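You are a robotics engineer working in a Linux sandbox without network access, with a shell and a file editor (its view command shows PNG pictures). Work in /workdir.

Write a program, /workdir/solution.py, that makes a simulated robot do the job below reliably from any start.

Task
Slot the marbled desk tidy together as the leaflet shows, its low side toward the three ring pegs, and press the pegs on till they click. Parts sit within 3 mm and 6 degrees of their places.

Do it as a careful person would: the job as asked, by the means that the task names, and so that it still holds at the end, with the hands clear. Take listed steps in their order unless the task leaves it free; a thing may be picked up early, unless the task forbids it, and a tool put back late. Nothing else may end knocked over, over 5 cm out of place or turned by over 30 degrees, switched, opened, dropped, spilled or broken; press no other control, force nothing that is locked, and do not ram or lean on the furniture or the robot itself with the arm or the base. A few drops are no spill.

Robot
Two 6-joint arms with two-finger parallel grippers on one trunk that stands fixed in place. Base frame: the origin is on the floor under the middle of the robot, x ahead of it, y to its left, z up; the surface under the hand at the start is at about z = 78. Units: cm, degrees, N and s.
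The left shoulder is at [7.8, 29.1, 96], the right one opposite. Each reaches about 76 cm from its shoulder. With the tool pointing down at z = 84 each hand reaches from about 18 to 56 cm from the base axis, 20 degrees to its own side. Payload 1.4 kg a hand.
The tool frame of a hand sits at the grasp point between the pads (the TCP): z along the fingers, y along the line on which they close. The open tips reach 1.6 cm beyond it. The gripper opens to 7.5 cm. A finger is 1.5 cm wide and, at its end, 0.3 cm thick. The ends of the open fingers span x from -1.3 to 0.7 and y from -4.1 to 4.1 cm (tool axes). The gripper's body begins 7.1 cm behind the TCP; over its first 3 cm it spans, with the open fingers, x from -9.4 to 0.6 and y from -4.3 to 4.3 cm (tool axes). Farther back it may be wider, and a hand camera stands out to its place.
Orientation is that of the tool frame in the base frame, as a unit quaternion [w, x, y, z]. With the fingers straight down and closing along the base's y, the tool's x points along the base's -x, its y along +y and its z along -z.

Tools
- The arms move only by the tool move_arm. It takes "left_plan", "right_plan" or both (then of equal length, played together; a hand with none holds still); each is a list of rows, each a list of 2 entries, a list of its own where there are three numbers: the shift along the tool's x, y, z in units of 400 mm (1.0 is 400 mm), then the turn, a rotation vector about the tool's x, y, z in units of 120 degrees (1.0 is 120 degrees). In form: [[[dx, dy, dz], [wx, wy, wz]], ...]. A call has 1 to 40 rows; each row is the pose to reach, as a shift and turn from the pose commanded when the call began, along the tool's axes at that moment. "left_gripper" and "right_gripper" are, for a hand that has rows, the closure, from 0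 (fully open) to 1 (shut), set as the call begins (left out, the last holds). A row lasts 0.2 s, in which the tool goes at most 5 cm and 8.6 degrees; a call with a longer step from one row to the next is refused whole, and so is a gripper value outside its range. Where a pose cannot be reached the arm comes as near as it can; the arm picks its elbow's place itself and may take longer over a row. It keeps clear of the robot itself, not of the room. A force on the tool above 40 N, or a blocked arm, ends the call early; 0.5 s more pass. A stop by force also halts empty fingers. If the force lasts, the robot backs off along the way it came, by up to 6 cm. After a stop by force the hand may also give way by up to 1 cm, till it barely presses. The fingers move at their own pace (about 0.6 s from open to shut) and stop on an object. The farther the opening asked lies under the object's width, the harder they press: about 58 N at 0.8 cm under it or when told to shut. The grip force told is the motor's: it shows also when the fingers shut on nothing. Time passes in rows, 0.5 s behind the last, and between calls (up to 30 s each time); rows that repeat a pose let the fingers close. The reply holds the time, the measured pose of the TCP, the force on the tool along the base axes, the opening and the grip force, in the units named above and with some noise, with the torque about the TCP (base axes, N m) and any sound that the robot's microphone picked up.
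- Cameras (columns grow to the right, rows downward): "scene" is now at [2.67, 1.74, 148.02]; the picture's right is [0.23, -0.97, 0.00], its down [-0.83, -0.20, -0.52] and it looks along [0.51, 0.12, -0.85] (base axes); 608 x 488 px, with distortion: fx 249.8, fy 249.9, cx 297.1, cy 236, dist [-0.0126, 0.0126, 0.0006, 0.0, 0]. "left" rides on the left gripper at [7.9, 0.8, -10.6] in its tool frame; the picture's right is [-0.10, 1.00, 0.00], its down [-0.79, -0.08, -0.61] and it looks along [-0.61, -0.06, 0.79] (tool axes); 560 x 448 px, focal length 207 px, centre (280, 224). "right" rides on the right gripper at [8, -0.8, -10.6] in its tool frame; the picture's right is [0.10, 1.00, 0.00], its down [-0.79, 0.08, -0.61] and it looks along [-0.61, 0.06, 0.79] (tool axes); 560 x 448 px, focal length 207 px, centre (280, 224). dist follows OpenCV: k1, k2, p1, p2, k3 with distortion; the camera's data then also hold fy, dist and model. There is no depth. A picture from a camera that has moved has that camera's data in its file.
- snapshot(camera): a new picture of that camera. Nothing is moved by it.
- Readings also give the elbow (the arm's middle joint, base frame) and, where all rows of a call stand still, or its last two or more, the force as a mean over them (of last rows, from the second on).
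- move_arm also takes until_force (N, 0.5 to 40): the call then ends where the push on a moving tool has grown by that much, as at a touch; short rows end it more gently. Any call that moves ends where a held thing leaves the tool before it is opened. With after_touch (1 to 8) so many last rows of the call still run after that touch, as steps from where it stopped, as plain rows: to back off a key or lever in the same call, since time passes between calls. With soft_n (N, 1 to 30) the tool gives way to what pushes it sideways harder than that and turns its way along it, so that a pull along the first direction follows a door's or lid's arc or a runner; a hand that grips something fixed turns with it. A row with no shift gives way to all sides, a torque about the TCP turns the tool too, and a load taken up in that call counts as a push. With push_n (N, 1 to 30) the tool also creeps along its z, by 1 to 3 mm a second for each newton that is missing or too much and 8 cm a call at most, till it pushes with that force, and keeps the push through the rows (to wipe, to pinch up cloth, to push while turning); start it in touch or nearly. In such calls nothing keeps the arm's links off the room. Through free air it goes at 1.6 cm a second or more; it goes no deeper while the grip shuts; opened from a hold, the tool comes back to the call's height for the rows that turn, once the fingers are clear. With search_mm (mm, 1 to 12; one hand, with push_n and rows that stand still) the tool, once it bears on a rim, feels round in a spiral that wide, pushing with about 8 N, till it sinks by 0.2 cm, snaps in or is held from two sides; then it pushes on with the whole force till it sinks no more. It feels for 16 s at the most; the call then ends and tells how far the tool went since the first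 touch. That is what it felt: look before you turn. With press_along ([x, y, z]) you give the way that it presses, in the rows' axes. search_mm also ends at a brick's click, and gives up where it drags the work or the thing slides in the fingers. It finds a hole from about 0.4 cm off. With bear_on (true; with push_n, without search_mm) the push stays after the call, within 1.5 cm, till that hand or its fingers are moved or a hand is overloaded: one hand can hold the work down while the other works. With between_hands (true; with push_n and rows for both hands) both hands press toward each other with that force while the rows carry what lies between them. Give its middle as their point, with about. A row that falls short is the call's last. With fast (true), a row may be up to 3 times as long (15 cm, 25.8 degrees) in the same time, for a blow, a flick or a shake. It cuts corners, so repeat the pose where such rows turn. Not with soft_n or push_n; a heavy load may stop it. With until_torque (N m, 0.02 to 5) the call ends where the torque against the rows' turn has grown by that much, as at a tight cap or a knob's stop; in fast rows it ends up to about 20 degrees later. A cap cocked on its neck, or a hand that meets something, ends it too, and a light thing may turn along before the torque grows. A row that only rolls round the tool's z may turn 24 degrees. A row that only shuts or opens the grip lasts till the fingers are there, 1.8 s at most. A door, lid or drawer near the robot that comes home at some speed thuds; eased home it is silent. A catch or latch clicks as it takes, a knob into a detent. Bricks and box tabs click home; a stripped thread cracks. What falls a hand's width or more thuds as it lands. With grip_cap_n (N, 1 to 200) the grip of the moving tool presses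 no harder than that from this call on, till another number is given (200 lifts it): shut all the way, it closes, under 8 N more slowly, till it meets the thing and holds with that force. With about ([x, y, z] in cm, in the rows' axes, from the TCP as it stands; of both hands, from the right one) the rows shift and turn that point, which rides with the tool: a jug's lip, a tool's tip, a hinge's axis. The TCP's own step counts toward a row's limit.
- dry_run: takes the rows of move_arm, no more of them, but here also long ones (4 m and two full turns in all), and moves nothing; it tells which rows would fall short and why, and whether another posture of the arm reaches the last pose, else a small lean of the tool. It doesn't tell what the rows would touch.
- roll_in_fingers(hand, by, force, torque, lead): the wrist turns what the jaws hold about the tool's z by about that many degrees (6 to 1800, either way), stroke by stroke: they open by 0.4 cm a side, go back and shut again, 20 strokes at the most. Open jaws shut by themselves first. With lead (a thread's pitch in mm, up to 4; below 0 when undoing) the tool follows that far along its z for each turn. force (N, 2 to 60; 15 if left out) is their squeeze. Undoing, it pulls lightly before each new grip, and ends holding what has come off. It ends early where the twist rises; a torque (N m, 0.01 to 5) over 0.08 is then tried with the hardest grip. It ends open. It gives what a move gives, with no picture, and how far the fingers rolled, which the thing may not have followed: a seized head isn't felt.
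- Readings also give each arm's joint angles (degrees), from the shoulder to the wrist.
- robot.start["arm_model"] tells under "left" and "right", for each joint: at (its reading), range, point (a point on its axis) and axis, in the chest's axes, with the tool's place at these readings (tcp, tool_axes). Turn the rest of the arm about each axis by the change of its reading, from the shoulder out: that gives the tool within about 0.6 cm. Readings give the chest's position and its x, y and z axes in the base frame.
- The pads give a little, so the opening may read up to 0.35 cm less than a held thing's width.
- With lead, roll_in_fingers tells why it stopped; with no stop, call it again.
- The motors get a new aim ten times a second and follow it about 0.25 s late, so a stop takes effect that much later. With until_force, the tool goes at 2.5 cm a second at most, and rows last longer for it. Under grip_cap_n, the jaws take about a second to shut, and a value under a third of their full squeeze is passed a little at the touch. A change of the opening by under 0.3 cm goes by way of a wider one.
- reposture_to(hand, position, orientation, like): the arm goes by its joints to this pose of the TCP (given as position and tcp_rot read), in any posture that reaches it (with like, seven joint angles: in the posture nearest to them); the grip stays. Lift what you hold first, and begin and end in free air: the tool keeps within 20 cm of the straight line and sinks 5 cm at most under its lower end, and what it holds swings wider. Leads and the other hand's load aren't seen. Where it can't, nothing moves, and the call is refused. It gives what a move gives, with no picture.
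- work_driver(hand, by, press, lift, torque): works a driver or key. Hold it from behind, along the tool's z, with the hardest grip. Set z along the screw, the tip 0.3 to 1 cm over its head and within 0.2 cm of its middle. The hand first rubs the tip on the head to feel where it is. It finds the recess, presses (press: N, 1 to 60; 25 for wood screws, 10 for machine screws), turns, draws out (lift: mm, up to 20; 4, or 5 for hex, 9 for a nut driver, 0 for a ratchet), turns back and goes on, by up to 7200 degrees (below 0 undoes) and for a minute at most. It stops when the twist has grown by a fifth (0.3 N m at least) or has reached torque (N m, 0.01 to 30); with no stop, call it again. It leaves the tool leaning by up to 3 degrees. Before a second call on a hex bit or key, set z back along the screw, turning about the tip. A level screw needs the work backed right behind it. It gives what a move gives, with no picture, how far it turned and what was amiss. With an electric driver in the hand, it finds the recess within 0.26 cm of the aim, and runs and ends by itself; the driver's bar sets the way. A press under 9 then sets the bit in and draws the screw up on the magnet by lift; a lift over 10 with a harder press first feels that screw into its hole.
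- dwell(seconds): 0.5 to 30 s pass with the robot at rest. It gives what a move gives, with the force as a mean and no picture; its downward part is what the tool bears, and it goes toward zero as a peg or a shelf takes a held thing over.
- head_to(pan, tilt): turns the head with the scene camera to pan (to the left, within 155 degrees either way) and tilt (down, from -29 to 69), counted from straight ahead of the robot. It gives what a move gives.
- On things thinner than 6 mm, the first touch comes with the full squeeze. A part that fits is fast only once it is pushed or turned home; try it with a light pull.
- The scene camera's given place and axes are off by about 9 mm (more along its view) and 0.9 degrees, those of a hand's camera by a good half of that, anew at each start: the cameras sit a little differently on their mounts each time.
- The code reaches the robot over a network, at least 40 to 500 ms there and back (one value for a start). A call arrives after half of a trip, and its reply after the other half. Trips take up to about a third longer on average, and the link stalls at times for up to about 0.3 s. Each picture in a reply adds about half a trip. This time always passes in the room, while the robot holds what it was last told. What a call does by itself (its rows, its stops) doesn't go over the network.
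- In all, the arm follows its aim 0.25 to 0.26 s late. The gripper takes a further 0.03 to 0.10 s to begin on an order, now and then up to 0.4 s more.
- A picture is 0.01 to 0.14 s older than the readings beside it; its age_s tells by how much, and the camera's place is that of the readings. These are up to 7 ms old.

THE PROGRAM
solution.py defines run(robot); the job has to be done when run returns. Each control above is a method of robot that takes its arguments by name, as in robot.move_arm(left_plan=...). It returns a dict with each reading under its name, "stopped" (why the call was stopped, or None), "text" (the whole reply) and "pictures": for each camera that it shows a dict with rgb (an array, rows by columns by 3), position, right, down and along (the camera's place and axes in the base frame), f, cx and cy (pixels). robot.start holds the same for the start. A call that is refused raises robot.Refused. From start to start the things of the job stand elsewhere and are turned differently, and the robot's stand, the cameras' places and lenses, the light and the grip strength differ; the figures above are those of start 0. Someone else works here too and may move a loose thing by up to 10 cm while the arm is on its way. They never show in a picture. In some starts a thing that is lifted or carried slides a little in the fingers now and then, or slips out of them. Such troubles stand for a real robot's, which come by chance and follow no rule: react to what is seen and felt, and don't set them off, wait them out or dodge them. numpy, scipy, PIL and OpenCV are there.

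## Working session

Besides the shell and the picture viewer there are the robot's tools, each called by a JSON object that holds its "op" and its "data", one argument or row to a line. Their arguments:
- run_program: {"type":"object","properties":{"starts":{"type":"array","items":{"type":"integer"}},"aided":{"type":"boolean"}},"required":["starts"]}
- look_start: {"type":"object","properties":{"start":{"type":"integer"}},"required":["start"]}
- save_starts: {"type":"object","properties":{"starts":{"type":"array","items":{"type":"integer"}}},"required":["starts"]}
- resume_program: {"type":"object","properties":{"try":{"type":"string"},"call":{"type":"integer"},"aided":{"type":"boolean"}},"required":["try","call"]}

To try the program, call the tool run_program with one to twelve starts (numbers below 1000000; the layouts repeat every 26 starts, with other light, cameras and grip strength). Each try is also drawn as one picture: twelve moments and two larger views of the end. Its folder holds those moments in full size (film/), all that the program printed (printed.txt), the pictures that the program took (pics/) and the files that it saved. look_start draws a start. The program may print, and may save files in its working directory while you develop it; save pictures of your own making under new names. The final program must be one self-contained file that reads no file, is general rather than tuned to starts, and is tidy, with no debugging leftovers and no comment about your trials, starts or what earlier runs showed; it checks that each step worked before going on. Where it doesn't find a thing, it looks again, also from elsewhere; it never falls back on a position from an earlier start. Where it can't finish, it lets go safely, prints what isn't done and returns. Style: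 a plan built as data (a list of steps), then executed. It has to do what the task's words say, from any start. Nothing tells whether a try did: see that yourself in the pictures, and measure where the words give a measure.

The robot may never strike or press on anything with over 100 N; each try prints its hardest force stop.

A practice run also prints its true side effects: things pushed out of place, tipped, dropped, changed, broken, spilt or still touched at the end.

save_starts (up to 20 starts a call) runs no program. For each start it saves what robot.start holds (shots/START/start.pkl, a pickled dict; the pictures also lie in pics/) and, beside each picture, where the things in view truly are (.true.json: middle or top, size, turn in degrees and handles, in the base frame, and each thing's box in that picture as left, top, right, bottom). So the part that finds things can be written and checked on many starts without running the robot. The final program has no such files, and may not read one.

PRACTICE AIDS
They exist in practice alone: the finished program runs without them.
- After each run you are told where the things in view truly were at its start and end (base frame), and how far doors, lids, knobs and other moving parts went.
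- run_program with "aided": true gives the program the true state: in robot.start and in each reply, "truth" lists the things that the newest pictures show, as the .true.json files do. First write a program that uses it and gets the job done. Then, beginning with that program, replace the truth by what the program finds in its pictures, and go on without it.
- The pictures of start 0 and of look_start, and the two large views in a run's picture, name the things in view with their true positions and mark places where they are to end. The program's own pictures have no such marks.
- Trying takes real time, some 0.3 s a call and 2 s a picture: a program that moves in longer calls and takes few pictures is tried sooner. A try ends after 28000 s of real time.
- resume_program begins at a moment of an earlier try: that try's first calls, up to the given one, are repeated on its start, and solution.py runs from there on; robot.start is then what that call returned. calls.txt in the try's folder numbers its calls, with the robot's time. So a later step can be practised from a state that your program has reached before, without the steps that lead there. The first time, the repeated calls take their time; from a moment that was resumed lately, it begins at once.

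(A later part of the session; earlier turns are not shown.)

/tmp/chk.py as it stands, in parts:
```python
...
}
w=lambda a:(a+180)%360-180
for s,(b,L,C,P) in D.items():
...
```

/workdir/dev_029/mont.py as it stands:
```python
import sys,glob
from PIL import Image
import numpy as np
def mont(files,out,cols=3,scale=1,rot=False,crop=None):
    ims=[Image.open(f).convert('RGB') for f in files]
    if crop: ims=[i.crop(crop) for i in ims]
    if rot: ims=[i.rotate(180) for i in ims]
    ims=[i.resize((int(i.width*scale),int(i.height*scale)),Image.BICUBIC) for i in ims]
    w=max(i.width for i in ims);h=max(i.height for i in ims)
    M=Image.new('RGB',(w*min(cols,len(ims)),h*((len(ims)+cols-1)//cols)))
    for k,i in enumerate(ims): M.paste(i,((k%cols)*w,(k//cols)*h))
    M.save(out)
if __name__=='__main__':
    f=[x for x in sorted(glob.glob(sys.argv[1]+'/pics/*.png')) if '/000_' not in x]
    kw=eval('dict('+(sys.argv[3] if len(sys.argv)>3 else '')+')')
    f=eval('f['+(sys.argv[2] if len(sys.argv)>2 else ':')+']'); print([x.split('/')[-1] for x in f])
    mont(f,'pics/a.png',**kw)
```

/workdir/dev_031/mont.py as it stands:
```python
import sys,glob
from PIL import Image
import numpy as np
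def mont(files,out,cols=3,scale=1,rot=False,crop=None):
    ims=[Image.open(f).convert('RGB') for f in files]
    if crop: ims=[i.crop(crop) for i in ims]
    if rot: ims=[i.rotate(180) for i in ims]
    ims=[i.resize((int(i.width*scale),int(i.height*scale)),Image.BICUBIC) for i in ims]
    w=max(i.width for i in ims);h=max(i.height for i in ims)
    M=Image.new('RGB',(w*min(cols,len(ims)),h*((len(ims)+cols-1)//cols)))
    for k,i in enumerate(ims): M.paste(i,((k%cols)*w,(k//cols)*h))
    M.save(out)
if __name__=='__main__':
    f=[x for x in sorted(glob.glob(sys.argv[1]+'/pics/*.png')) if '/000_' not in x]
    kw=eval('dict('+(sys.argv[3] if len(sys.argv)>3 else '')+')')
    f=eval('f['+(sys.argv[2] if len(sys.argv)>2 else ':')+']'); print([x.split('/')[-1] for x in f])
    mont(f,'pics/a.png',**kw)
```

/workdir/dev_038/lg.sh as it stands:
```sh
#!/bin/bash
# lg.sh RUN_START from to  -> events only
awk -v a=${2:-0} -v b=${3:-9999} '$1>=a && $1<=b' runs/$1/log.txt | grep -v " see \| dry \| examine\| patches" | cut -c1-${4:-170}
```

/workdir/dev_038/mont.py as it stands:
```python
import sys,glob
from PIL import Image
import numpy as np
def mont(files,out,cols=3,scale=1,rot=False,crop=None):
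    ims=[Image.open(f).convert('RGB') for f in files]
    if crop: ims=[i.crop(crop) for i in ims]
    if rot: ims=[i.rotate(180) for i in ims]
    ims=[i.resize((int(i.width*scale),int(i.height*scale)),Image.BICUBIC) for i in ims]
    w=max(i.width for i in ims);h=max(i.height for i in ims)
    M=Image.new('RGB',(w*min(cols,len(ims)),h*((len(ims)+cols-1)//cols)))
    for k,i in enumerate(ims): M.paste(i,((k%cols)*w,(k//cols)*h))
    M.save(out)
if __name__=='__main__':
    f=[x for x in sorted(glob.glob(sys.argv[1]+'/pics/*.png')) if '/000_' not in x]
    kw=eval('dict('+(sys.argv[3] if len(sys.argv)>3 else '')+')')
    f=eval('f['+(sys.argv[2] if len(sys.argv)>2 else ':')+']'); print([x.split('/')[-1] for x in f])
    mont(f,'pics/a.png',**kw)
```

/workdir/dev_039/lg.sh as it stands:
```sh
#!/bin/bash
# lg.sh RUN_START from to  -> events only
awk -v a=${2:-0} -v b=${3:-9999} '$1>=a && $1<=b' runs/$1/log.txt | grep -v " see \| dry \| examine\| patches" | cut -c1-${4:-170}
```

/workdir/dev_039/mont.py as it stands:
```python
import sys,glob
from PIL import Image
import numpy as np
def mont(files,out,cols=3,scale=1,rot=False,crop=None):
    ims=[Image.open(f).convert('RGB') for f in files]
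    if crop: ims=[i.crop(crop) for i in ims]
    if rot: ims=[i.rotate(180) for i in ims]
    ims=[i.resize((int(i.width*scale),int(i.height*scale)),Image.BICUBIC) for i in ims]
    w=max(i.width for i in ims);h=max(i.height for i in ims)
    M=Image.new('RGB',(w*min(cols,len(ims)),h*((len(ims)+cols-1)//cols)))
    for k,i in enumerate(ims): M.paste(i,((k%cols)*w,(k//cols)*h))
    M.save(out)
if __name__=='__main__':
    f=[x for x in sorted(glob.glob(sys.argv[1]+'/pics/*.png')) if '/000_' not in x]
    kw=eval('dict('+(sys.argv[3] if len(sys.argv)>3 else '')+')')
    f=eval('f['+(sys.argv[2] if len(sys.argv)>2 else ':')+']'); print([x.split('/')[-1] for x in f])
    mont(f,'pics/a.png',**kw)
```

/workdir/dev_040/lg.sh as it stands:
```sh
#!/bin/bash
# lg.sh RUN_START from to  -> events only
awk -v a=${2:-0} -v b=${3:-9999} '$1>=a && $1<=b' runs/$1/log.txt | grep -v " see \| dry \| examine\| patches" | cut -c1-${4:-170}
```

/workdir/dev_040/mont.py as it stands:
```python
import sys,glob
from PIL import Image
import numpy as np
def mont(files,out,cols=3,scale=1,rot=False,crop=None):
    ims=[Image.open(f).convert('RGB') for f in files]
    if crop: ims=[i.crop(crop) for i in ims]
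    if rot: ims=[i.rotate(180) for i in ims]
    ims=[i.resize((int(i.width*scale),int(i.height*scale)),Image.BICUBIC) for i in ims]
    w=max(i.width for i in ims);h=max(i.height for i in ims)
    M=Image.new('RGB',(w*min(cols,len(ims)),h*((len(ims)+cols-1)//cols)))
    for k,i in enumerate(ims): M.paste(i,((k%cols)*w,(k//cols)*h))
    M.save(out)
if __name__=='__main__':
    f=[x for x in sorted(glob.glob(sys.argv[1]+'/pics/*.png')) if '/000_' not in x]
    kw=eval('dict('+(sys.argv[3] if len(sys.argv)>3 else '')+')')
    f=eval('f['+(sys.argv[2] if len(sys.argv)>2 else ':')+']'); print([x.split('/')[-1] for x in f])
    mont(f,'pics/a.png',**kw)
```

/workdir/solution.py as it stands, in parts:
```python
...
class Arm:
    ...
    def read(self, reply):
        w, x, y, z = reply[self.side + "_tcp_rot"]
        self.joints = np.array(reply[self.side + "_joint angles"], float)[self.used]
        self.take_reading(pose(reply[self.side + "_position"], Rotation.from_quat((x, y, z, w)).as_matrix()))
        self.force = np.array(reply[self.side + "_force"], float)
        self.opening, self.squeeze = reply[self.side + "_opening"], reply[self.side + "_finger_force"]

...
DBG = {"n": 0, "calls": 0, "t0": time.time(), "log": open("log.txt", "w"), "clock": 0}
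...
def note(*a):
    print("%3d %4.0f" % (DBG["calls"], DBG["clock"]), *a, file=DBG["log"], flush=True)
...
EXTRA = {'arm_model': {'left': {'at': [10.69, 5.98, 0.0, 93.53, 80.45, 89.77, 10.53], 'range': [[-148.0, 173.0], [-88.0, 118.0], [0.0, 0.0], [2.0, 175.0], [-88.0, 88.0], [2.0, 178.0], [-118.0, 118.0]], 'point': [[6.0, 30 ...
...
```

```bash
cd /workdir; dev/lg.sh 045_start282 0 999 200 | head -24; rm -rf dev_046; mkdir dev_046; cp dev/p?_*.py dev_046/; python3 dev/final.py; cp solution.py final_046.py; diff final_041.py solution.py | grep -c '^[<>]'; grep -c "note(\|DBG\|pickle\|open(\|EXTRA" solution.py; python3 -m py_compile solution.py && echo compiles; tail -42 solution.py; ls -d runs/*_start{283,285,288,290,293,296,300,303,305,306,308,310} 2>/dev/null
```

```text
  0    0 ===== find the rack and the base
  1    0 choose scene rack [('0.97', 99), ('0.98', 100), ('0.98', 100), ('0.99', 101), ('0.97', 99), ('0.58', 59)] [39.75 -0.5  78.9 ] 0.0
  2    0 choose left base [('0.78', 193), ('0.78', 194), ('0.45', 107), ('0.10', 24), ('0.09', 21), ('0.14', 36)] [40.25 26.16 79.5 ] -120.00000000000001
  2    0 ===== press on the purple peg
 10  723 choose left purple peg [('0.90', 27)] [33.12  5.77 78.9 ] 0.0
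 15  729 relay right True [  33.01    5.1    81.69 -115.72  116.99   20.4 ] [31.53 11.76 78.86  0.    0.   83.54]
 24  743 gripped 1.57 57.0 [-0.3 -2.4 13. ]
 41  770 choose right purple peg [('0.93', 28)] [31.49 11.97 78.9 ] 0.0
 53  788 gripped 1.65 57.0 [-1.3  1.7  0.7]
 63  800 hover [ 0.04 -0.02  0.89 -0.05  0.03  0.07]
 65  802 touch [ 0.07  0.01  0.1   0.06  0.15 -0.03] [-1.2  0.4  6.6]
 66  805    REPLY None ['heard: snap']
 66  805 pressed 10 [-4.   3.8 12.5]
 69  808 ===== press on the second orange peg
 79  826 choose right orange peg [('0.87', 26)] [25.18 -7.16 78.  ] 0.0
 93  843 gripped 1.68 57.3 [0.3 0.6 1.7]
105  859 hover [ 0.13  0.01  0.88  0.12  0.12 -0.23]
107  861 touch [ 0.1   0.    0.21  0.21  0.24 -0.4 ] [-1.5 -0.3  6.9]
108  865    REPLY None ['heard: snap']
108  865 pressed 10 [-6.2  2.5 20.5]
111  867 ===== take the hands away
never read: []
never called: ['run']
long lines: 0 max 120 total 2106
21
0
compiles
    ("stand the blue panel in the back groove", Job.fit_long, "blue", SIDEWAYS),
    ("stand the yellow panel in the middle groove", Job.fit_long, "yellow", SIDEWAYS),
    ("stand the pink panel in the front groove", Job.fit_long, "pink", SIDEWAYS),
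    ("slot in the first inner cross panel", Job.fit_cross, 4, 2.2, SIDEWAYS),
    ("slot in the second inner cross panel", Job.fit_cross, 0, -2.2, STUDS_NEAR),
    ("slot in the first outer cross panel", Job.fit_cross, 2, 6.6, STUDS_NEAR),
    ("slot in the second outer cross panel", Job.fit_cross, 6, -6.6, STUDS_NEAR),
    ("press on the first orange peg", Job.fit_peg, 0, STUDS_NEAR),
    ("press on the purple peg", Job.fit_peg, 1, STUDS_NEAR),
    ("press on the second orange peg", Job.fit_peg, 2, STUDS_NEAR),
    ("take the hands away", Job.finish),
]
TRIES = 6


def attempt(job, action, *details):
    """Tells whether the action went through."""
    try:
        action(job, *details)
        return True
    except Exception as trouble:      # whatever went wrong, the hands must still be made safe
        print(f"  {trouble}")
        return False


def carry_out(job, action, *details):
    for job.setbacks in range(TRIES):
        if attempt(job, action, *details):
            return True
        attempt(job, Job.recover) or attempt(job, Job.recover)
    return False


def run(robot):
    job = Job(robot)
    for number, (_, action, *details) in enumerate(PLAN):
        if not carry_out(job, action, *details):
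            if not carry_out(job, Job.finish):
                carry_out(job, Job.give_up)
            print("Not done: " + "; ".join(step[0] for step in PLAN[number:-1]))
            return
    print("The desk tidy is built.")
```

{"op": "run_program", "data": {
  "starts": [283,285,288,290,293,296,300,303,305,306,308,310]
}}

```text
start 283: the program ran to its end; ended at 867 s after 453 calls; force stops 1, the hardest at 40 N; side effects: none; picture: runs/046_start283/film.png
truly, at the start (base frame, cm): tidy base middle [46.4, 32.6, 79.1], turned 70.0 degrees; long panel middle [48.7, 0.6, 81.7], turned 0.0 degrees; long panel middle [48.7, -8.2, 82.5], turned 0.0 degrees; long panel middle [48.7, 9.4, 83.2], turned 0.0 degrees; cross panel middle [48.7, 13.8, 83.1], turned 0.0 degrees; cross panel middle [48.7, 5.0, 83.1], turned 0.0 degrees; cross panel middle [48.7, -3.8, 83.1], turned -180.0 degrees; cross panel middle [48.7, -12.6, 83.1], turned 0.0 degrees; ring peg middle [44.3, -17.0, 80.0], turned -84.0 degrees; ring peg middle [48.4, -16.9, 80.0], turned 97.0 degrees; ring peg middle [36.6, -14.5, 79.1], turned 35.0 degrees; panel board middle [48.7, -2.0, 79.4], turned -90.0 degrees; dial middle [62.5, -56.0, 82.8], turned to 0.0 degrees (shut 0.0, open 355.0); kitchen timer middle [62.5, -56.0, 79.7], turned -90.0 degrees
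truly, at the end (base frame, cm): tidy base middle [47.8, 31.1, 79.1], turned -116.0 degrees; long panel middle [45.1, 32.4, 81.7], turned 64.0 degrees; long panel middle [48.9, 30.6, 82.5], turned 64.0 degrees; long panel middle [52.7, 28.7, 83.2], turned 64.0 degrees; cross panel middle [49.9, 32.5, 83.8], turned -26.0 degrees; cross panel middle [46.1, 24.6, 83.8], turned -26.0 degrees; cross panel middle [48.0, 28.6, 83.8], turned -26.0 degrees; cross panel middle [51.8, 36.5, 83.8], turned -25.0 degrees; ring peg middle [44.2, 37.7, 80.8], turned -58.0 degrees; ring peg middle [42.3, 33.7, 80.7], turned 119.0 degrees; ring peg middle [40.4, 29.7, 80.7], turned 87.0 degrees; dial middle [62.5, -56.0, 82.8], turned to 0.0 degrees (shut 0.0, open 355.0); panel board middle [48.7, -1.9, 79.4], turned -90.0 degrees; kitchen timer middle [62.5, -56.0, 79.7], turned -90.0 degrees
truly, parts that move: dial turns from 0 (shut) to 355 (open) degrees: 0 at the start, 0 to 0 on the way, 0 at the end
  the left arm was stopped (stopped in row 1 (left hand): the force on the tool passed its limit at 40 N (the readings are from after the stop); the commanded pose is now the measured one)
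  the orange peg is not where it was
The desk tidy is built.

start 285: the program ran to its end; ended at 635 s after 420 calls; force stops 0; side effects: none; picture: runs/046_start285/film.png
truly, at the start (base frame, cm): tidy base middle [46.7, 29.8, 79.1], turned -169.0 degrees; long panel middle [49.4, -2.2, 81.7], turned 0.0 degrees; long panel middle [49.4, -11.0, 82.5], turned 0.0 degrees; long panel middle [49.5, 6.6, 83.2], turned 0.0 degrees; cross panel middle [49.6, 11.0, 83.1], turned 0.0 degrees; cross panel middle [49.5, 2.2, 83.1], turned 0.0 degrees; cross panel middle [49.4, -6.6, 83.1], turned 180.0 degrees; cross panel middle [49.3, -15.4, 83.1], turned 0.0 degrees; ring peg middle [39.9, -21.7, 80.0], turned 31.0 degrees; ring peg middle [35.3, -16.0, 79.1], turned -126.0 degrees; ring peg middle [36.1, -9.0, 79.1], turned -23.0 degrees; panel board middle [49.4, -4.8, 79.4], turned -90.0 degrees; dial middle [62.5, -61.0, 82.8], turned to 0.0 degrees (shut 0.0, open 355.0); kitchen timer middle [62.5, -61.0, 79.7], turned -90.0 degrees
truly, at the end (base frame, cm): tidy base middle [48.5, 28.4, 79.1], turned -122.0 degrees; long panel middle [46.0, 30.0, 81.7], turned 58.0 degrees; long panel middle [49.6, 27.8, 82.5], turned 58.0 degrees; long panel middle [53.1, 25.5, 83.2], turned 58.0 degrees; cross panel middle [50.8, 29.6, 83.8], turned -32.0 degrees; cross panel middle [46.2, 22.1, 83.8], turned -32.0 degrees; cross panel middle [48.5, 25.9, 83.8], turned -32.0 degrees; cross panel middle [53.0, 33.4, 83.8], turned -32.0 degrees; ring peg middle [45.6, 35.4, 80.7], turned 56.0 degrees; ring peg middle [43.3, 31.6, 80.7], turned -99.0 degrees; ring peg middle [41.0, 27.9, 80.7], turned -4.0 degrees; panel board middle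 [49.4, -4.7, 79.4], turned -91.0 degrees; dial middle [62.5, -61.0, 82.8], turned to 0.0 degrees (shut 0.0, open 355.0); bottle top middle [65.2, 39.9, 79.1], turned -67.0 degrees; kitchen timer middle [62.5, -61.0, 79.7], turned -90.0 degrees
truly, parts that move: dial turns from 0 (shut) to 355 (open) degrees: 0 at the start, 0 to 0 on the way, 0 at the end
The desk tidy is built.

start 288: the program ran to its end; ended at 1112 s after 685 calls; force stops 0; side effects: none; picture: runs/046_start288/film.png
truly, at the start (base frame, cm): tidy base middle [47.4, 19.5, 79.1], turned 25.0 degrees; long panel middle [49.7, -13.0, 81.7], turned -2.0 degrees; long panel middle [49.4, -21.8, 82.5], turned -2.0 degrees; long panel middle [49.9, -4.2, 83.2], turned -2.0 degrees; cross panel middle [50.0, 0.2, 83.1], turned -2.0 degrees; cross panel middle [49.8, -8.6, 83.1], turned -2.0 degrees; cross panel middle [49.5, -17.4, 83.1], turned 178.0 degrees; cross panel middle [49.3, -26.2, 83.1], turned -2.0 degrees; ring peg middle [36.7, -10.3, 79.1], turned 159.0 degrees; ring peg middle [34.9, -27.9, 79.1], turned -51.0 degrees; ring peg middle [57.4, -29.8, 80.0], turned -73.0 degrees; panel board middle [49.6, -15.6, 79.4], turned -92.0 degrees
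truly, at the end (base frame, cm): tidy base middle [49.6, 17.5, 79.1], turned -134.0 degrees; long panel middle [47.5, 19.6, 81.7], turned 46.0 degrees; long panel middle [50.6, 16.6, 82.5], turned 46.0 degrees; long panel middle [53.5, 13.7, 83.2], turned 46.0 degrees; cross panel middle [52.1, 18.2, 83.8], turned -44.0 degrees; cross panel middle [45.9, 11.9, 83.8], turned -44.0 degrees; cross panel middle [49.0, 15.1, 83.8], turned -44.0 degrees; cross panel middle [55.2, 21.4, 83.8], turned -44.0 degrees; ring peg middle [42.2, 18.5, 80.7], turned 163.0 degrees; ring peg middle [45.2, 21.7, 80.7], turned -22.0 degrees; ring peg middle [48.3, 24.9, 80.7], turned -37.0 degrees; panel board middle [49.6, -15.5, 79.4], turned -92.0 degrees
The desk tidy is built.

start 290: the program ran to its end; ended at 680 s after 442 calls; force stops 0; side effects: none; picture: runs/046_start290/film.png
truly, at the start (base frame, cm): tidy base middle [45.6, 28.1, 79.2], turned -166.0 degrees; long panel middle [34.6, -2.2, 81.7], turned 1.0 degrees; long panel middle [34.7, -11.0, 82.5], turned 1.0 degrees; long panel middle [34.5, 6.6, 83.2], turned 1.0 degrees; cross panel middle [34.4, 11.0, 83.1], turned 1.0 degrees; cross panel middle [34.5, 2.2, 83.1], turned 1.0 degrees; cross panel middle [34.6, -6.6, 83.1], turned -179.0 degrees; cross panel middle [34.7, -15.4, 83.1], turned 1.0 degrees; ring peg middle [27.1, -20.8, 80.0], turned -91.0 degrees; ring peg middle [31.3, -19.5, 80.0], turned 98.0 degrees; ring peg middle [49.4, 4.8, 79.1], turned -18.0 degrees; panel board middle [34.6, -4.8, 79.4], turned -89.0 degrees; heart charm middle [60.1, 11.1, 78.5], turned -90.0 degrees; rose charm middle [61.5, 16.5, 78.5], turned -90.0 degrees; star charm middle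 [65.1, 12.2, 78.4], turned -90.0 degrees; baking paper middle [63.0, -14.1, 78.2], its own corners [[50.7, 2.4, 78.5], [50.7, -30.6, 78.0], [75.2, -30.7, 78.2], [75.2, 2.3, 78.6]], 100% lying open
truly, at the end (base frame, cm): tidy base middle [41.3, 27.7, 79.1], turned -121.0 degrees; long panel middle [38.8, 29.3, 81.7], turned 59.0 degrees; long panel middle [42.4, 27.1, 82.5], turned 59.0 degrees; long panel middle [46.0, 24.9, 83.2], turned 59.0 degrees; cross panel middle [43.5, 28.9, 83.8], turned -31.0 degrees; cross panel middle [38.9, 21.4, 83.8], turned -31.0 degrees; cross panel middle [41.2, 25.2, 83.8], turned -31.0 degrees; cross panel middle [45.8, 32.7, 83.8], turned -31.0 degrees; ring peg middle [38.4, 34.6, 80.7], turned -54.0 degrees; ring peg middle [36.1, 30.9, 80.7], turned 130.0 degrees; ring peg middle [33.9, 27.1, 80.7], turned -18.0 degrees; dial middle [52.5, -56.0, 82.8], turned to 0.0 degrees (shut 0.0, open 355.0); kitchen timer middle [52.5, -56.0, 79.7], turned -90.0 degrees; panel board middle [34.6, -4.8, 79.4], turned -89.0 degrees; steel beaker middle [64.5, -38.2, 81.5], turned -90.0 degrees; bottle top middle [55.2, 44.9, 79.1], turned -67.0 degrees
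truly, parts that move: dial turns from 0 (shut) to 355 (open) degrees: 0 at the start, 0 to 0 on the way, 0 at the end
The desk tidy is built.

start 293: the program ran to its end; ended at 1038 s after 702 calls; force stops 0; side effects: none; picture: runs/046_start293/film.png
truly, at the start (base frame, cm): tidy base middle [47.2, 21.4, 79.1], turned 153.0 degrees; long panel middle [48.5, -10.9, 81.7], turned 0.0 degrees; long panel middle [48.5, -19.7, 82.5], turned 0.0 degrees; long panel middle [48.5, -2.1, 83.2], turned 0.0 degrees; cross panel middle [48.5, 2.3, 83.1], turned 0.0 degrees; cross panel middle [48.5, -6.5, 83.1], turned 0.0 degrees; cross panel middle [48.5, -15.3, 83.1], turned 180.0 degrees; cross panel middle [48.5, -24.1, 83.1], turned 0.0 degrees; ring peg middle [35.8, -12.0, 79.1], turned 9.0 degrees; ring peg middle [37.5, -21.4, 79.1], turned -164.0 degrees; ring peg middle [37.4, -28.7, 79.1], turned 104.0 degrees; panel board middle [48.5, -13.5, 79.4], turned -90.0 degrees
truly, at the end (base frame, cm): tidy base middle [47.7, 19.1, 79.1], turned -132.0 degrees; long panel middle [45.5, 21.1, 81.7], turned 48.0 degrees; long panel middle [48.6, 18.3, 82.5], turned 48.0 degrees; long panel middle [51.7, 15.5, 83.2], turned 48.0 degrees; cross panel middle [50.1, 19.9, 83.8], turned -42.0 degrees; cross panel middle [44.2, 13.4, 83.8], turned -42.0 degrees; cross panel middle [47.2, 16.6, 83.8], turned -42.0 degrees; cross panel middle [53.1, 23.2, 83.8], turned -42.0 degrees; ring peg middle [40.2, 19.9, 80.7], turned -2.0 degrees; ring peg middle [43.1, 23.1, 80.7], turned -143.0 degrees; ring peg middle [46.0, 26.4, 80.7], turned 138.0 degrees; panel board middle [48.5, -13.5, 79.4], turned -90.0 degrees
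  the teal panel sticks on its way down
  the teal panel sticks on its way down
The desk tidy is built.

start 296: the program ran to its end; ended at 700 s after 482 calls; force stops 0; side effects: none; picture: runs/046_start296/film.png
truly, at the start (base frame, cm): tidy base middle [43.1, 32.4, 79.1], turned 5.0 degrees; long panel middle [43.5, 4.1, 81.7], turned 0.0 degrees; long panel middle [43.5, -4.7, 82.5], turned 0.0 degrees; long panel middle [43.5, 12.9, 83.2], turned 0.0 degrees; cross panel middle [43.5, 17.3, 83.1], turned 0.0 degrees; cross panel middle [43.5, 8.5, 83.1], turned 0.0 degrees; cross panel middle [43.5, -0.3, 83.1], turned 180.0 degrees; cross panel middle [43.5, -9.1, 83.1], turned 0.0 degrees; ring peg middle [31.7, -4.5, 79.1], turned 110.0 degrees; ring peg middle [54.4, -13.8, 79.1], turned -168.0 degrees; ring peg middle [32.2, 10.3, 79.1], turned -97.0 degrees; dial middle [57.5, -51.0, 82.8], turned to 0.0 degrees (shut 0.0, open 355.0); panel board middle [43.5, 1.5, 79.4], turned -90.0 degrees; kitchen timer middle [57.5, -51.0, 79.7], turned -90.0 degrees; kitchen scale tare button middle [63.9, -52.0, 79.9], slid to -0.0 (shut 0.0, open 0.2); heart charm middle [65.1, 16.1, 78.5], turned -90.0 degrees
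truly, at the end (base frame, cm): tidy base middle [42.1, 34.7, 79.1], turned -111.0 degrees; long panel middle [39.3, 35.8, 81.7], turned 69.0 degrees; long panel middle [43.2, 34.3, 82.5], turned 69.0 degrees; long panel middle [47.2, 32.8, 83.2], turned 69.0 degrees; cross panel middle [44.0, 36.4, 83.8], turned -20.0 degrees; cross panel middle [41.0, 28.1, 83.8], turned -21.0 degrees; cross panel middle [42.5, 32.2, 83.8], turned -21.0 degrees; cross panel middle [45.6, 40.5, 83.8], turned -21.0 degrees; ring peg middle [34.8, 32.7, 80.7], turned 140.0 degrees; ring peg middle [36.3, 36.8, 80.8], turned -72.0 degrees; ring peg middle [37.9, 40.9, 80.7], turned -83.0 degrees; dial middle [57.5, -51.0, 82.8], turned to 0.0 degrees (shut 0.0, open 355.0); kitchen timer middle [57.5, -51.0, 79.7], turned -90.0 degrees; panel board middle [43.5, 1.5, 79.4], turned -90.0 degrees; kitchen scale tare button middle [63.9, -52.0, 79.9], slid to -0.0 (shut 0.0, open 0.2); bottle top middle [60.2, 49.9, 79.1], turned -67.0 degrees
truly, parts that move: dial turns from 0 (shut) to 355 (open) degrees: 0 at the start, 0 to 0 on the way, 0 at the end; kitchen scale tare button slides from 0 (shut) to 2 (open) mm: -0 at the start, -0 to -0 on the way, -0 at the end
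The desk tidy is built.

start 300: the program ran to its end; ended at 1044 s after 595 calls; force stops 0; side effects: none; picture: runs/046_start300/film.png
truly, at the start (base frame, cm): tidy base middle [42.4, 21.8, 79.1], turned 167.0 degrees; long panel middle [44.3, -9.1, 81.7], turned 2.0 degrees; long panel middle [44.6, -17.8, 82.5], turned 2.0 degrees; long panel middle [44.0, -0.3, 83.2], turned 2.0 degrees; cross panel middle [43.8, 4.1, 83.1], turned 2.0 degrees; cross panel middle [44.1, -4.7, 83.1], turned 2.0 degrees; cross panel middle [44.4, -13.4, 83.1], turned -178.0 degrees; cross panel middle [44.7, -22.2, 83.1], turned 2.0 degrees; ring peg middle [31.7, -7.0, 79.1], turned 50.0 degrees; ring peg middle [55.4, -13.7, 78.9], turned -84.0 degrees; ring peg middle [30.5, -20.0, 79.1], turned -75.0 degrees; panel board middle [44.3, -11.6, 79.4], turned -88.0 degrees; dial middle [57.5, -66.0, 82.8], turned to 0.0 degrees (shut 0.0, open 355.0); kitchen timer middle [57.5, -66.0, 79.7], turned -90.0 degrees
truly, at the end (base frame, cm): tidy base middle [42.6, 20.9, 79.1], turned -132.0 degrees; long panel middle [40.4, 22.9, 81.7], turned 48.0 degrees; long panel middle [43.5, 20.1, 82.5], turned 48.0 degrees; long panel middle [46.7, 17.3, 83.2], turned 48.0 degrees; cross panel middle [45.0, 21.8, 83.8], turned -42.0 degrees; cross panel middle [39.2, 15.2, 83.8], turned -42.0 degrees; cross panel middle [42.1, 18.4, 83.8], turned -42.0 degrees; cross panel middle [48.0, 25.0, 83.8], turned -42.0 degrees; ring peg middle [35.1, 21.7, 80.7], turned 66.0 degrees; ring peg middle [38.1, 25.0, 80.8], turned 17.0 degrees; ring peg middle [41.0, 28.3, 80.7], turned -54.0 degrees; panel board middle [44.3, -11.3, 79.4], turned -88.0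 degrees; bottle top middle [60.2, 34.9, 79.1], turned -67.0 degrees; bottle top middle [60.2, 38.7, 79.1], turned -90.0 degrees; dial middle [57.5, -66.0, 82.8], turned to 0.0 degrees (shut 0.0, open 355.0); bottle top middle [63.8, 34.9, 79.1], turned -21.0 degrees
truly, parts that move: dial turns from 0 (shut) to 355 (open) degrees: 0 at the start, 0 to 0 on the way, 0 at the end
The desk tidy is built.

start 303: the program ran to its end; ended at 1001 s after 714 calls; force stops 0; side effects: none; picture: runs/046_start303/film.png
truly, at the start (base frame, cm): tidy base middle [51.3, 10.6, 79.1], turned 160.0 degrees; long panel middle [50.0, -19.4, 81.7], turned 1.0 degrees; long panel middle [50.2, -28.2, 82.5], turned 1.0 degrees; long panel middle [49.8, -10.6, 83.2], turned 1.0 degrees; cross panel middle [49.7, -6.2, 83.1], turned 1.0 degrees; cross panel middle [49.9, -15.0, 83.1], turned 1.0 degrees; cross panel middle [50.1, -23.8, 83.1], turned -179.0 degrees; cross panel middle [50.3, -32.6, 83.1], turned 1.0 degrees; ring peg middle [36.9, -22.4, 79.1], turned 82.0 degrees; ring peg middle [59.1, -22.7, 80.0], turned 12.0 degrees; ring peg middle [37.6, -30.5, 79.1], turned 0.0 degrees; panel board middle [50.1, -22.0, 79.4], turned -89.0 degrees
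truly, at the end (base frame, cm): tidy base middle [48.5, 11.1, 79.1], turned -143.0 degrees; long panel middle [46.7, 13.5, 81.7], turned 37.0 degrees; long panel middle [49.3, 10.2, 82.5], turned 37.0 degrees; long panel middle [51.8, 6.8, 83.2], turned 37.0 degrees; cross panel middle [51.1, 11.5, 83.8], turned -53.0 degrees; cross panel middle [44.0, 6.2, 83.8], turned -53.0 degrees; cross panel middle [47.5, 8.8, 83.8], turned -53.0 degrees; cross panel middle [54.6, 14.1, 83.8], turned -53.0 degrees; ring peg middle [48.4, 18.6, 80.7], turned 90.0 degrees; ring peg middle [44.8, 16.0, 80.7], turned 28.0 degrees; ring peg middle [41.3, 13.3, 80.7], turned 25.0 degrees; panel board middle [50.1, -22.0, 79.4], turned -89.0 degrees
The desk tidy is built.

start 305: the program ran to its end; ended at 845 s after 532 calls; force stops 0; side effects: none; picture: runs/046_start305/film.png
truly, at the start (base frame, cm): tidy base middle [41.1, 39.8, 79.1], turned 57.0 degrees; long panel middle [42.7, 4.0, 81.7], turned -3.0 degrees; long panel middle [42.3, -4.8, 82.5], turned -3.0 degrees; long panel middle [43.2, 12.8, 83.2], turned -3.0 degrees; cross panel middle [43.4, 17.2, 83.1], turned -3.0 degrees; cross panel middle [43.0, 8.4, 83.1], turned -3.0 degrees; cross panel middle [42.5, -0.4, 83.1], turned 177.0 degrees; cross panel middle [42.1, -9.2, 83.1], turned -3.0 degrees; ring peg middle [31.1, 2.2, 78.8], turned 89.0 degrees; ring peg middle [54.1, 4.2, 79.1], turned -83.0 degrees; ring peg middle [38.5, -15.2, 80.0], turned 13.0 degrees; panel board middle [42.6, 1.4, 79.4], turned -93.0 degrees; dial middle [57.5, -51.0, 82.8], turned to 0.0 degrees (shut 0.0, open 355.0); kitchen timer middle [57.5, -51.0, 79.7], turned -90.0 degrees; kitchen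 scale tare button middle [63.9, -52.0, 79.9], slid to -0.0 (shut 0.0, open 0.2); heart charm middle [65.1, 16.1, 78.5], turned -90.0 degrees
truly, at the end (base frame, cm): tidy base middle [43.2, 34.5, 79.1], turned -111.0 degrees; long panel middle [40.5, 35.7, 81.7], turned 69.0 degrees; long panel middle [44.4, 34.1, 82.5], turned 69.0 degrees; long panel middle [48.3, 32.6, 83.2], turned 69.0 degrees; cross panel middle [45.2, 36.2, 83.8], turned -21.0 degrees; cross panel middle [42.0, 28.0, 83.8], turned -21.0 degrees; cross panel middle [43.6, 32.1, 83.8], turned -21.0 degrees; cross panel middle [46.8, 40.3, 83.8], turned -21.0 degrees; ring peg middle [39.1, 40.8, 80.7], turned 60.0 degrees; ring peg middle [37.5, 36.7, 80.7], turned -77.0 degrees; ring peg middle [35.9, 32.6, 80.7], turned 46.0 degrees; dial middle [57.5, -51.0, 82.8], turned to 0.0 degrees (shut 0.0, open 355.0); kitchen timer middle [57.5, -51.0, 79.7], turned -90.0 degrees; panel board middle [42.6, 1.4, 79.4], turned -93.0 degrees; bottle top middle [60.2, 49.9, 79.1], turned -67.0 degrees; kitchen scale tare button middle [63.9, -52.0, 79.9], slid to -0.0 (shut 0.0, open 0.2)
truly, parts that move: dial turns from 0 (shut) to 355 (open) degrees: 0 at the start, 0 to 0 on the way, 0 at the end; kitchen scale tare button slides from 0 (shut) to 2 (open) mm: -0 at the start, -0 to -0 on the way, -0 at the end
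The desk tidy is built.

start 306: the program ran to its end; ended at 995 s after 538 calls; force stops 1, the hardest at 40 N; side effects: none; picture: runs/046_start306/film.png
truly, at the start (base frame, cm): tidy base middle [44.3, 27.7, 79.1], turned -93.0 degrees; long panel middle [45.9, -6.7, 81.7], turned -1.0 degrees; long panel middle [45.7, -15.5, 82.5], turned -1.0 degrees; long panel middle [46.1, 2.1, 83.2], turned -1.0 degrees; cross panel middle [46.2, 6.5, 83.1], turned -1.0 degrees; cross panel middle [46.0, -2.3, 83.1], turned -1.0 degrees; cross panel middle [45.8, -11.1, 83.1], turned 179.0 degrees; cross panel middle [45.6, -19.9, 83.1], turned -1.0 degrees; ring peg middle [59.0, -14.1, 79.1], turned -77.0 degrees; ring peg middle [46.5, -24.7, 80.0], turned -133.0 degrees; ring peg middle [37.4, -20.1, 80.0], turned -141.0 degrees; panel board middle [45.8, -9.3, 79.4], turned -91.0 degrees; dial middle [62.5, -61.0, 82.8], turned to 0.0 degrees (shut 0.0, open 355.0); kitchen timer middle [62.5, -61.0, 79.7], turned -90.0 degrees
truly, at the end (base frame, cm): tidy base middle [45.7, 23.8, 79.1], turned -128.0 degrees; long panel middle [43.4, 25.6, 81.7], turned 52.0 degrees; long panel middle [46.7, 23.0, 82.5], turned 52.0 degrees; long panel middle [50.0, 20.5, 83.2], turned 52.0 degrees; cross panel middle [48.1, 24.7, 83.8], turned -38.0 degrees; cross panel middle [42.7, 17.8, 83.8], turned -38.0 degrees; cross panel middle [45.4, 21.3, 83.8], turned -38.0 degrees; cross panel middle [50.7, 28.2, 83.8], turned -38.0 degrees; ring peg middle [43.6, 31.0, 80.7], turned -52.0 degrees; ring peg middle [40.9, 27.5, 80.7], turned -98.0 degrees; ring peg middle [38.2, 24.0, 80.7], turned -121.0 degrees; panel board middle [46.0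, -9.3, 79.4], turned -91.0 degrees; dial middle [62.5, -61.0, 82.8], turned to 0.0 degrees (shut 0.0, open 355.0)
truly, parts that move: dial turns from 0 (shut) to 355 (open) degrees: 0 at the start, 0 to 0 on the way, 0 at the end
  the left arm was stopped (stopped in row 1 (left hand): the force on the tool passed its limit at 40 N (the readings are from after the stop); the commanded pose is now the measured one)
The desk tidy is built.

start 308: the program ran to its end; ended at 798 s after 505 calls; force stops 0; side effects: none; picture: runs/046_start308/film.png
truly, at the start (base frame, cm): tidy base middle [38.5, 37.5, 79.1], turned -175.0 degrees; long panel middle [38.5, -0.9, 81.7], turned 0.0 degrees; long panel middle [38.5, -9.7, 82.5], turned 0.0 degrees; long panel middle [38.5, 7.9, 83.2], turned 0.0 degrees; cross panel middle [38.5, 12.3, 83.1], turned 0.0 degrees; cross panel middle [38.5, 3.5, 83.1], turned 0.0 degrees; cross panel middle [38.5, -5.3, 83.1], turned 180.0 degrees; cross panel middle [38.5, -14.1, 83.1], turned 0.0 degrees; ring peg middle [25.3, -7.0, 79.1], turned 69.0 degrees; ring peg middle [49.4, -18.9, 79.1], turned -143.0 degrees; ring peg middle [37.0, -17.7, 80.0], turned 25.0 degrees; dial middle [52.5, -56.0, 82.8], turned to 0.0 degrees (shut 0.0, open 355.0); panel board middle [38.5, -3.5, 79.4], turned -90.0 degrees; kitchen timer middle [52.5, -56.0, 79.7], turned -90.0 degrees; rose charm middle [61.5, 16.5, 78.5], turned -90.0 degrees; heart charm middle [60.1, 11.1, 78.5], turned -90.0 degrees
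truly, at the end (base frame, cm): tidy base middle [41.4, 29.2, 79.1], turned -118.0 degrees; long panel middle [38.8, 30.6, 81.7], turned 62.0 degrees; long panel middle [42.5, 28.6, 82.5], turned 62.0 degrees; long panel middle [46.2, 26.7, 83.2], turned 62.0 degrees; cross panel middle [43.6, 30.6, 83.8], turned -28.0 degrees; cross panel middle [39.4, 22.8, 83.8], turned -28.0 degrees; cross panel middle [41.4, 26.7, 83.8], turned -28.0 degrees; cross panel middle [45.7, 34.5, 83.8], turned -28.0 degrees; ring peg middle [33.9, 28.2, 80.7], turned 128.0 degrees; ring peg middle [36.0, 32.1, 80.7], turned -63.0 degrees; ring peg middle [38.1, 36.0, 80.7], turned 53.0 degrees; dial middle [52.5, -56.0, 82.8], turned to 0.0 degrees (shut 0.0, open 355.0); kitchen timer middle [52.5, -56.0, 79.7], turned -90.0 degrees; panel board middle [38.5, -3.5, 79.4], turned -90.0 degrees; bottle top middle [55.2, 44.9, 79.1], turned -67.0 degrees; steel beaker middle [64.5, -38.2, 81.5], turned -90.0 degrees
truly, parts that move: dial turns from 0 (shut) to 355 (open) degrees: 0 at the start, 0 to 0 on the way, 0 at the end; kitchen scale tare button slides from 0 (shut) to 2 (open) mm: -0 at the start, -0 to -0 on the way, -0 at the end
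The desk tidy is built.

start 310: the program ran to its end; ended at 1074 s after 628 calls; force stops 0; side effects: none; picture: runs/046_start310/film.png
truly, at the start (base frame, cm): tidy base middle [46.9, 29.0, 79.1], turned 151.0 degrees; long panel middle [47.8, -6.5, 81.7], turned 0.0 degrees; long panel middle [47.7, -15.3, 82.5], turned 0.0 degrees; long panel middle [47.9, 2.3, 83.2], turned 0.0 degrees; cross panel middle [47.9, 6.7, 83.1], turned 0.0 degrees; cross panel middle [47.8, -2.1, 83.1], turned 0.0 degrees; cross panel middle [47.8, -10.9, 83.1], turned 180.0 degrees; cross panel middle [47.7, -19.7, 83.1], turned 0.0 degrees; ring peg middle [59.0, -23.0, 78.8], turned -95.0 degrees; ring peg middle [59.2, -5.3, 79.1], turned -149.0 degrees; ring peg middle [35.1, -12.5, 79.1], turned 129.0 degrees; panel board middle [47.8, -9.1, 79.4], turned -90.0 degrees; dial middle [62.5, -61.0, 82.8], turned to 0.0 degrees (shut 0.0, open 355.0)
truly, at the end (base frame, cm): tidy base middle [47.2, 23.9, 79.1], turned -128.0 degrees; long panel middle [44.8, 25.8, 81.7], turned 52.0 degrees; long panel middle [48.1, 23.2, 82.5], turned 52.0 degrees; long panel middle [51.4, 20.6, 83.2], turned 51.0 degrees; cross panel middle [49.5, 24.9, 83.8], turned -39.0 degrees; cross panel middle [44.0, 18.0, 83.8], turned -39.0 degrees; cross panel middle [46.8, 21.4, 83.8], turned -39.0 degrees; cross panel middle [52.2, 28.3, 83.8], turned -38.0 degrees; ring peg middle [45.1, 31.1, 80.7], turned 20.0 degrees; ring peg middle [42.4, 27.6, 80.7], turned -130.0 degrees; ring peg middle [39.5, 24.3, 80.8], turned 148.0 degrees; panel board middle [47.8, -9.1, 79.4], turned -91.0 degrees; dial middle [62.5, -61.0, 82.8], turned to 0.0 degrees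 (shut 0.0, open 355.0); kitchen timer middle [62.5, -61.0, 79.7], turned -90.0 degrees
truly, parts that move: dial turns from 0 (shut) to 355 (open) degrees: 0 at the start, 0 to 0 on the way, 0 at the end
The desk tidy is built.
```

```bash
cd /workdir; cmp solution.py final_046.py && cmp solution.py runs/046_start310/solution.py && echo "solution.py is the file that was run"; python3 - <<'E'
s=open('/tmp/chk.py').read()
new='''D={
283:((47.8,31.1,79.1,-116),[(45.1,32.4,81.7,64),(48.9,30.6,82.5,64),(52.7,28.7,83.2,64)],[(49.9,32.5,83.8,-26),(46.1,24.6,83.8,-26),(48.0,28.6,83.8,-26),(51.8,36.5,83.8,-25)],[(44.2,37.7,80.8),(42.3,33.7,80.7),(40.4,29.7,80.7)]),
285:((48.5,28.4,79.1,-122),[(46.0,30.0,81.7,58),(49.6,27.8,82.5,58),(53.1,25.5,83.2,58)],[(50.8,29.6,83.8,-32),(46.2,22.1,83.8,-32),(48.5,25.9,83.8,-32),(53.0,33.4,83.8,-32)],[(45.6,35.4,80.7),(43.3,31.6,80.7),(41.0,27.9,80.7)]),
288:((49.6,17.5,79.1,-134),[(47.5,19.6,81.7,46),(50.6,16.6,82.5,46),(53.5,13.7,83.2,46)],[(52.1,18.2,83.8,-44),(45.9,11.9,83.8,-44),(49.0,15.1,83.8,-44),(55.2,21.4,83.8,-44)],[(42.2,18.5,80.7),(45.2,21.7,80.7),(48.3,24.9,80.7)]),
290:((41.3,27.7,79.1,-121),[(38.8,29.3,81.7,59),(42.4,27.1,82.5,59),(46.0,24.9,83.2,59)],[(43.5,28.9,83.8,-31),(38.9,21.4,83.8,-31),(41.2,25.2,83.8,-31),(45.8,32.7,83.8,-31)],[(38.4,34.6,80.7),(36.1,30.9,80.7),(33.9,27.1,80.7)]),
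293:((47.7,19.1,79.1,-132),[(45.5,21.1,81.7,48),(48.6,18.3,82.5,48),(51.7,15.5,83.2,48)],[(50.1,19.9,83.8,-42),(44.2,13.4,83.8,-42),(47.2,16.6,83.8,-42),(53.1,23.2,83.8,-42)],[(40.2,19.9,80.7),(43.1,23.1,80.7),(46.0,26.4,80.7)]),
296:((42.1,34.7,79.1,-111),[(39.3,35.8,81.7,69),(43.2,34.3,82.5,69),(47.2,32.8,83.2,69)],[(44.0,36.4,83.8,-20),(41.0,28.1,83.8,-21),(42.5,32.2,83.8,-21),(45.6,40.5,83.8,-21)],[(34.8,32.7,80.7),(36.3,36.8,80.8),(37.9,40.9,80.7)]),
300:((42.6,20.9,79.1,-132),[(40.4,22.9,81.7,48),(43.5,20.1,82.5,48),(46.7,17.3,83.2,48)],[(45.0,21.8,83.8,-42),(39.2,15.2,83.8,-42),(42.1,18.4,83.8,-42),(48.0,25.0,83.8,-42)],[(35.1,21.7,80.7),(38.1,25.0,80.8),(41.0,28.3,80.7)]),
303:((48.5,11.1,79.1,-143),[(46.7,13.5,81.7,37),(49.3,10.2,82.5,37),(51.8,6.8,83.2,37)],[(51.1,11.5,83.8,-53),(44.0,6.2,83.8,-53),(47.5,8.8,83.8,-53),(54.6,14.1,83.8,-53)],[(48.4,18.6,80.7),(44.8,16.0,80.7),(41.3,13.3,80.7)]),
305:((43.2,34.5,79.1,-111),[(40.5,35.7,81.7,69),(44.4,34.1,82.5,69),(48.3,32.6,83.2,69)],[(45.2,36.2,83.8,-21),(42.0,28.0,83.8,-21),(43.6,32.1,83.8,-21),(46.8,40.3,83.8,-21)],[(39.1,40.8,80.7),(37.5,36.7,80.7),(35.9,32.6,80.7)]),
306:((45.7,23.8,79.1,-128),[(43.4,25.6,81.7,52),(46.7,23.0,82.5,52),(50.0,20.5,83.2,52)],[(48.1,24.7,83.8,-38),(42.7,17.8,83.8,-38),(45.4,21.3,83.8,-38),(50.7,28.2,83.8,-38)],[(43.6,31.0,80.7),(40.9,27.5,80.7),(38.2,24.0,80.7)]),
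308:((41.4,29.2,79.1,-118),[(38.8,30.6,81.7,62),(42.5,28.6,82.5,62),(46.2,26.7,83.2,62)],[(43.6,30.6,83.8,-28),(39.4,22.8,83.8,-28),(41.4,26.7,83.8,-28),(45.7,34.5,83.8,-28)],[(33.9,28.2,80.7),(36.0,32.1,80.7),(38.1,36.0,80.7)]),
310:((47.2,23.9,79.1,-128),[(44.8,25.8,81.7,52),(48.1,23.2,82.5,52),(51.4,20.6,83.2,51)],[(49.5,24.9,83.8,-39),(44.0,18.0,83.8,-39),(46.8,21.4,83.8,-39),(52.2,28.3,83.8,-38)],[(45.1,31.1,80.7),(42.4,27.6,80.7),(39.5,24.3,80.8)]),
}
'''
exec(s[:s.index('D={')]+new+s[s.index('w=lambda'):])
import sys,glob; sys.path.insert(0,'dev')
from mont import mont
mont([sorted(glob.glob(f'runs/046_start{n}/pics/*_left.png'))[-1] for n in (283,293,306,310)],'pics/a.png',cols=2,scale=1.5,crop=(90,70,470,320),rot=True)
E
```

```text
solution.py is the file that was run
283 worst mm 2.0 worst deg 1 slots [-6.6, -2.2, 2.2, 6.6] studs [-4.4, 0, 4.4]
285 worst mm 1.9 worst deg 0 slots [-6.6, -2.2, 2.2, 6.6] studs [-4.4, 0, 4.4]
288 worst mm 1.9 worst deg 0 slots [-6.6, -2.2, 2.2, 6.6] studs [4.4, 0, -4.4]
290 worst mm 1.9 worst deg 0 slots [-6.6, -2.2, 2.2, 6.6] studs [-4.4, 0, 4.4]
293 worst mm 1.6 worst deg 0 slots [-6.6, -2.2, 2.2, 6.6] studs [4.4, 0, -4.4]
296 worst mm 1.5 worst deg 1 slots [-6.6, -2.2, 2.2, 6.6] studs [4.4, 0, -4.4]
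300 worst mm 1.3 worst deg 0 slots [-6.6, -2.2, 2.2, 6.6] studs [4.4, 0, -4.4]
303 worst mm 1.6 worst deg 0 slots [-6.6, -2.2, 2.2, 6.6] studs [-4.4, 0, 4.4]
305 worst mm 1.7 worst deg 0 slots [-6.6, -2.2, 2.2, 6.6] studs [-4.4, 0, 4.4]
306 worst mm 1.8 worst deg 0 slots [-6.6, -2.2, 2.2, 6.6] studs [-4.4, 0, 4.4]
308 worst mm 1.5 worst deg 0 slots [-6.6, -2.2, 2.2, 6.6] studs [4.4, 0, -4.4]
310 worst mm 1.5 worst deg 1 slots [-6.6, -2.2, 2.2, 6.6] studs [-4.4, 0, 4.4]
```

View /workdir/pics/a.png

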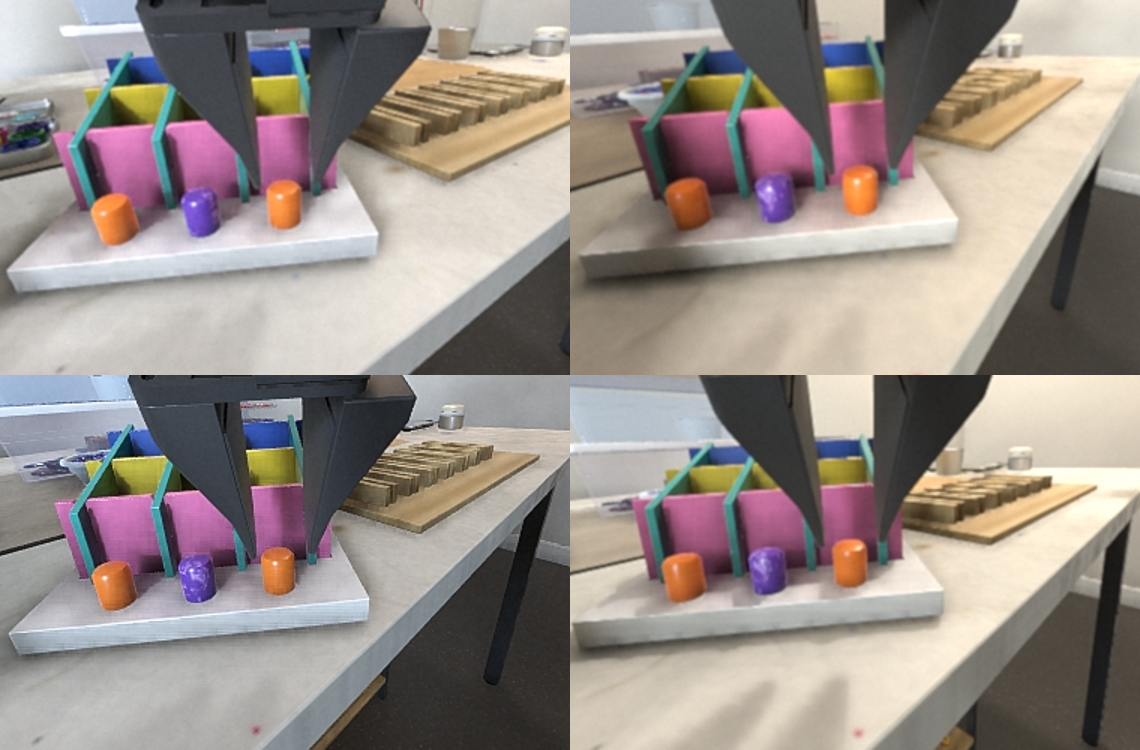

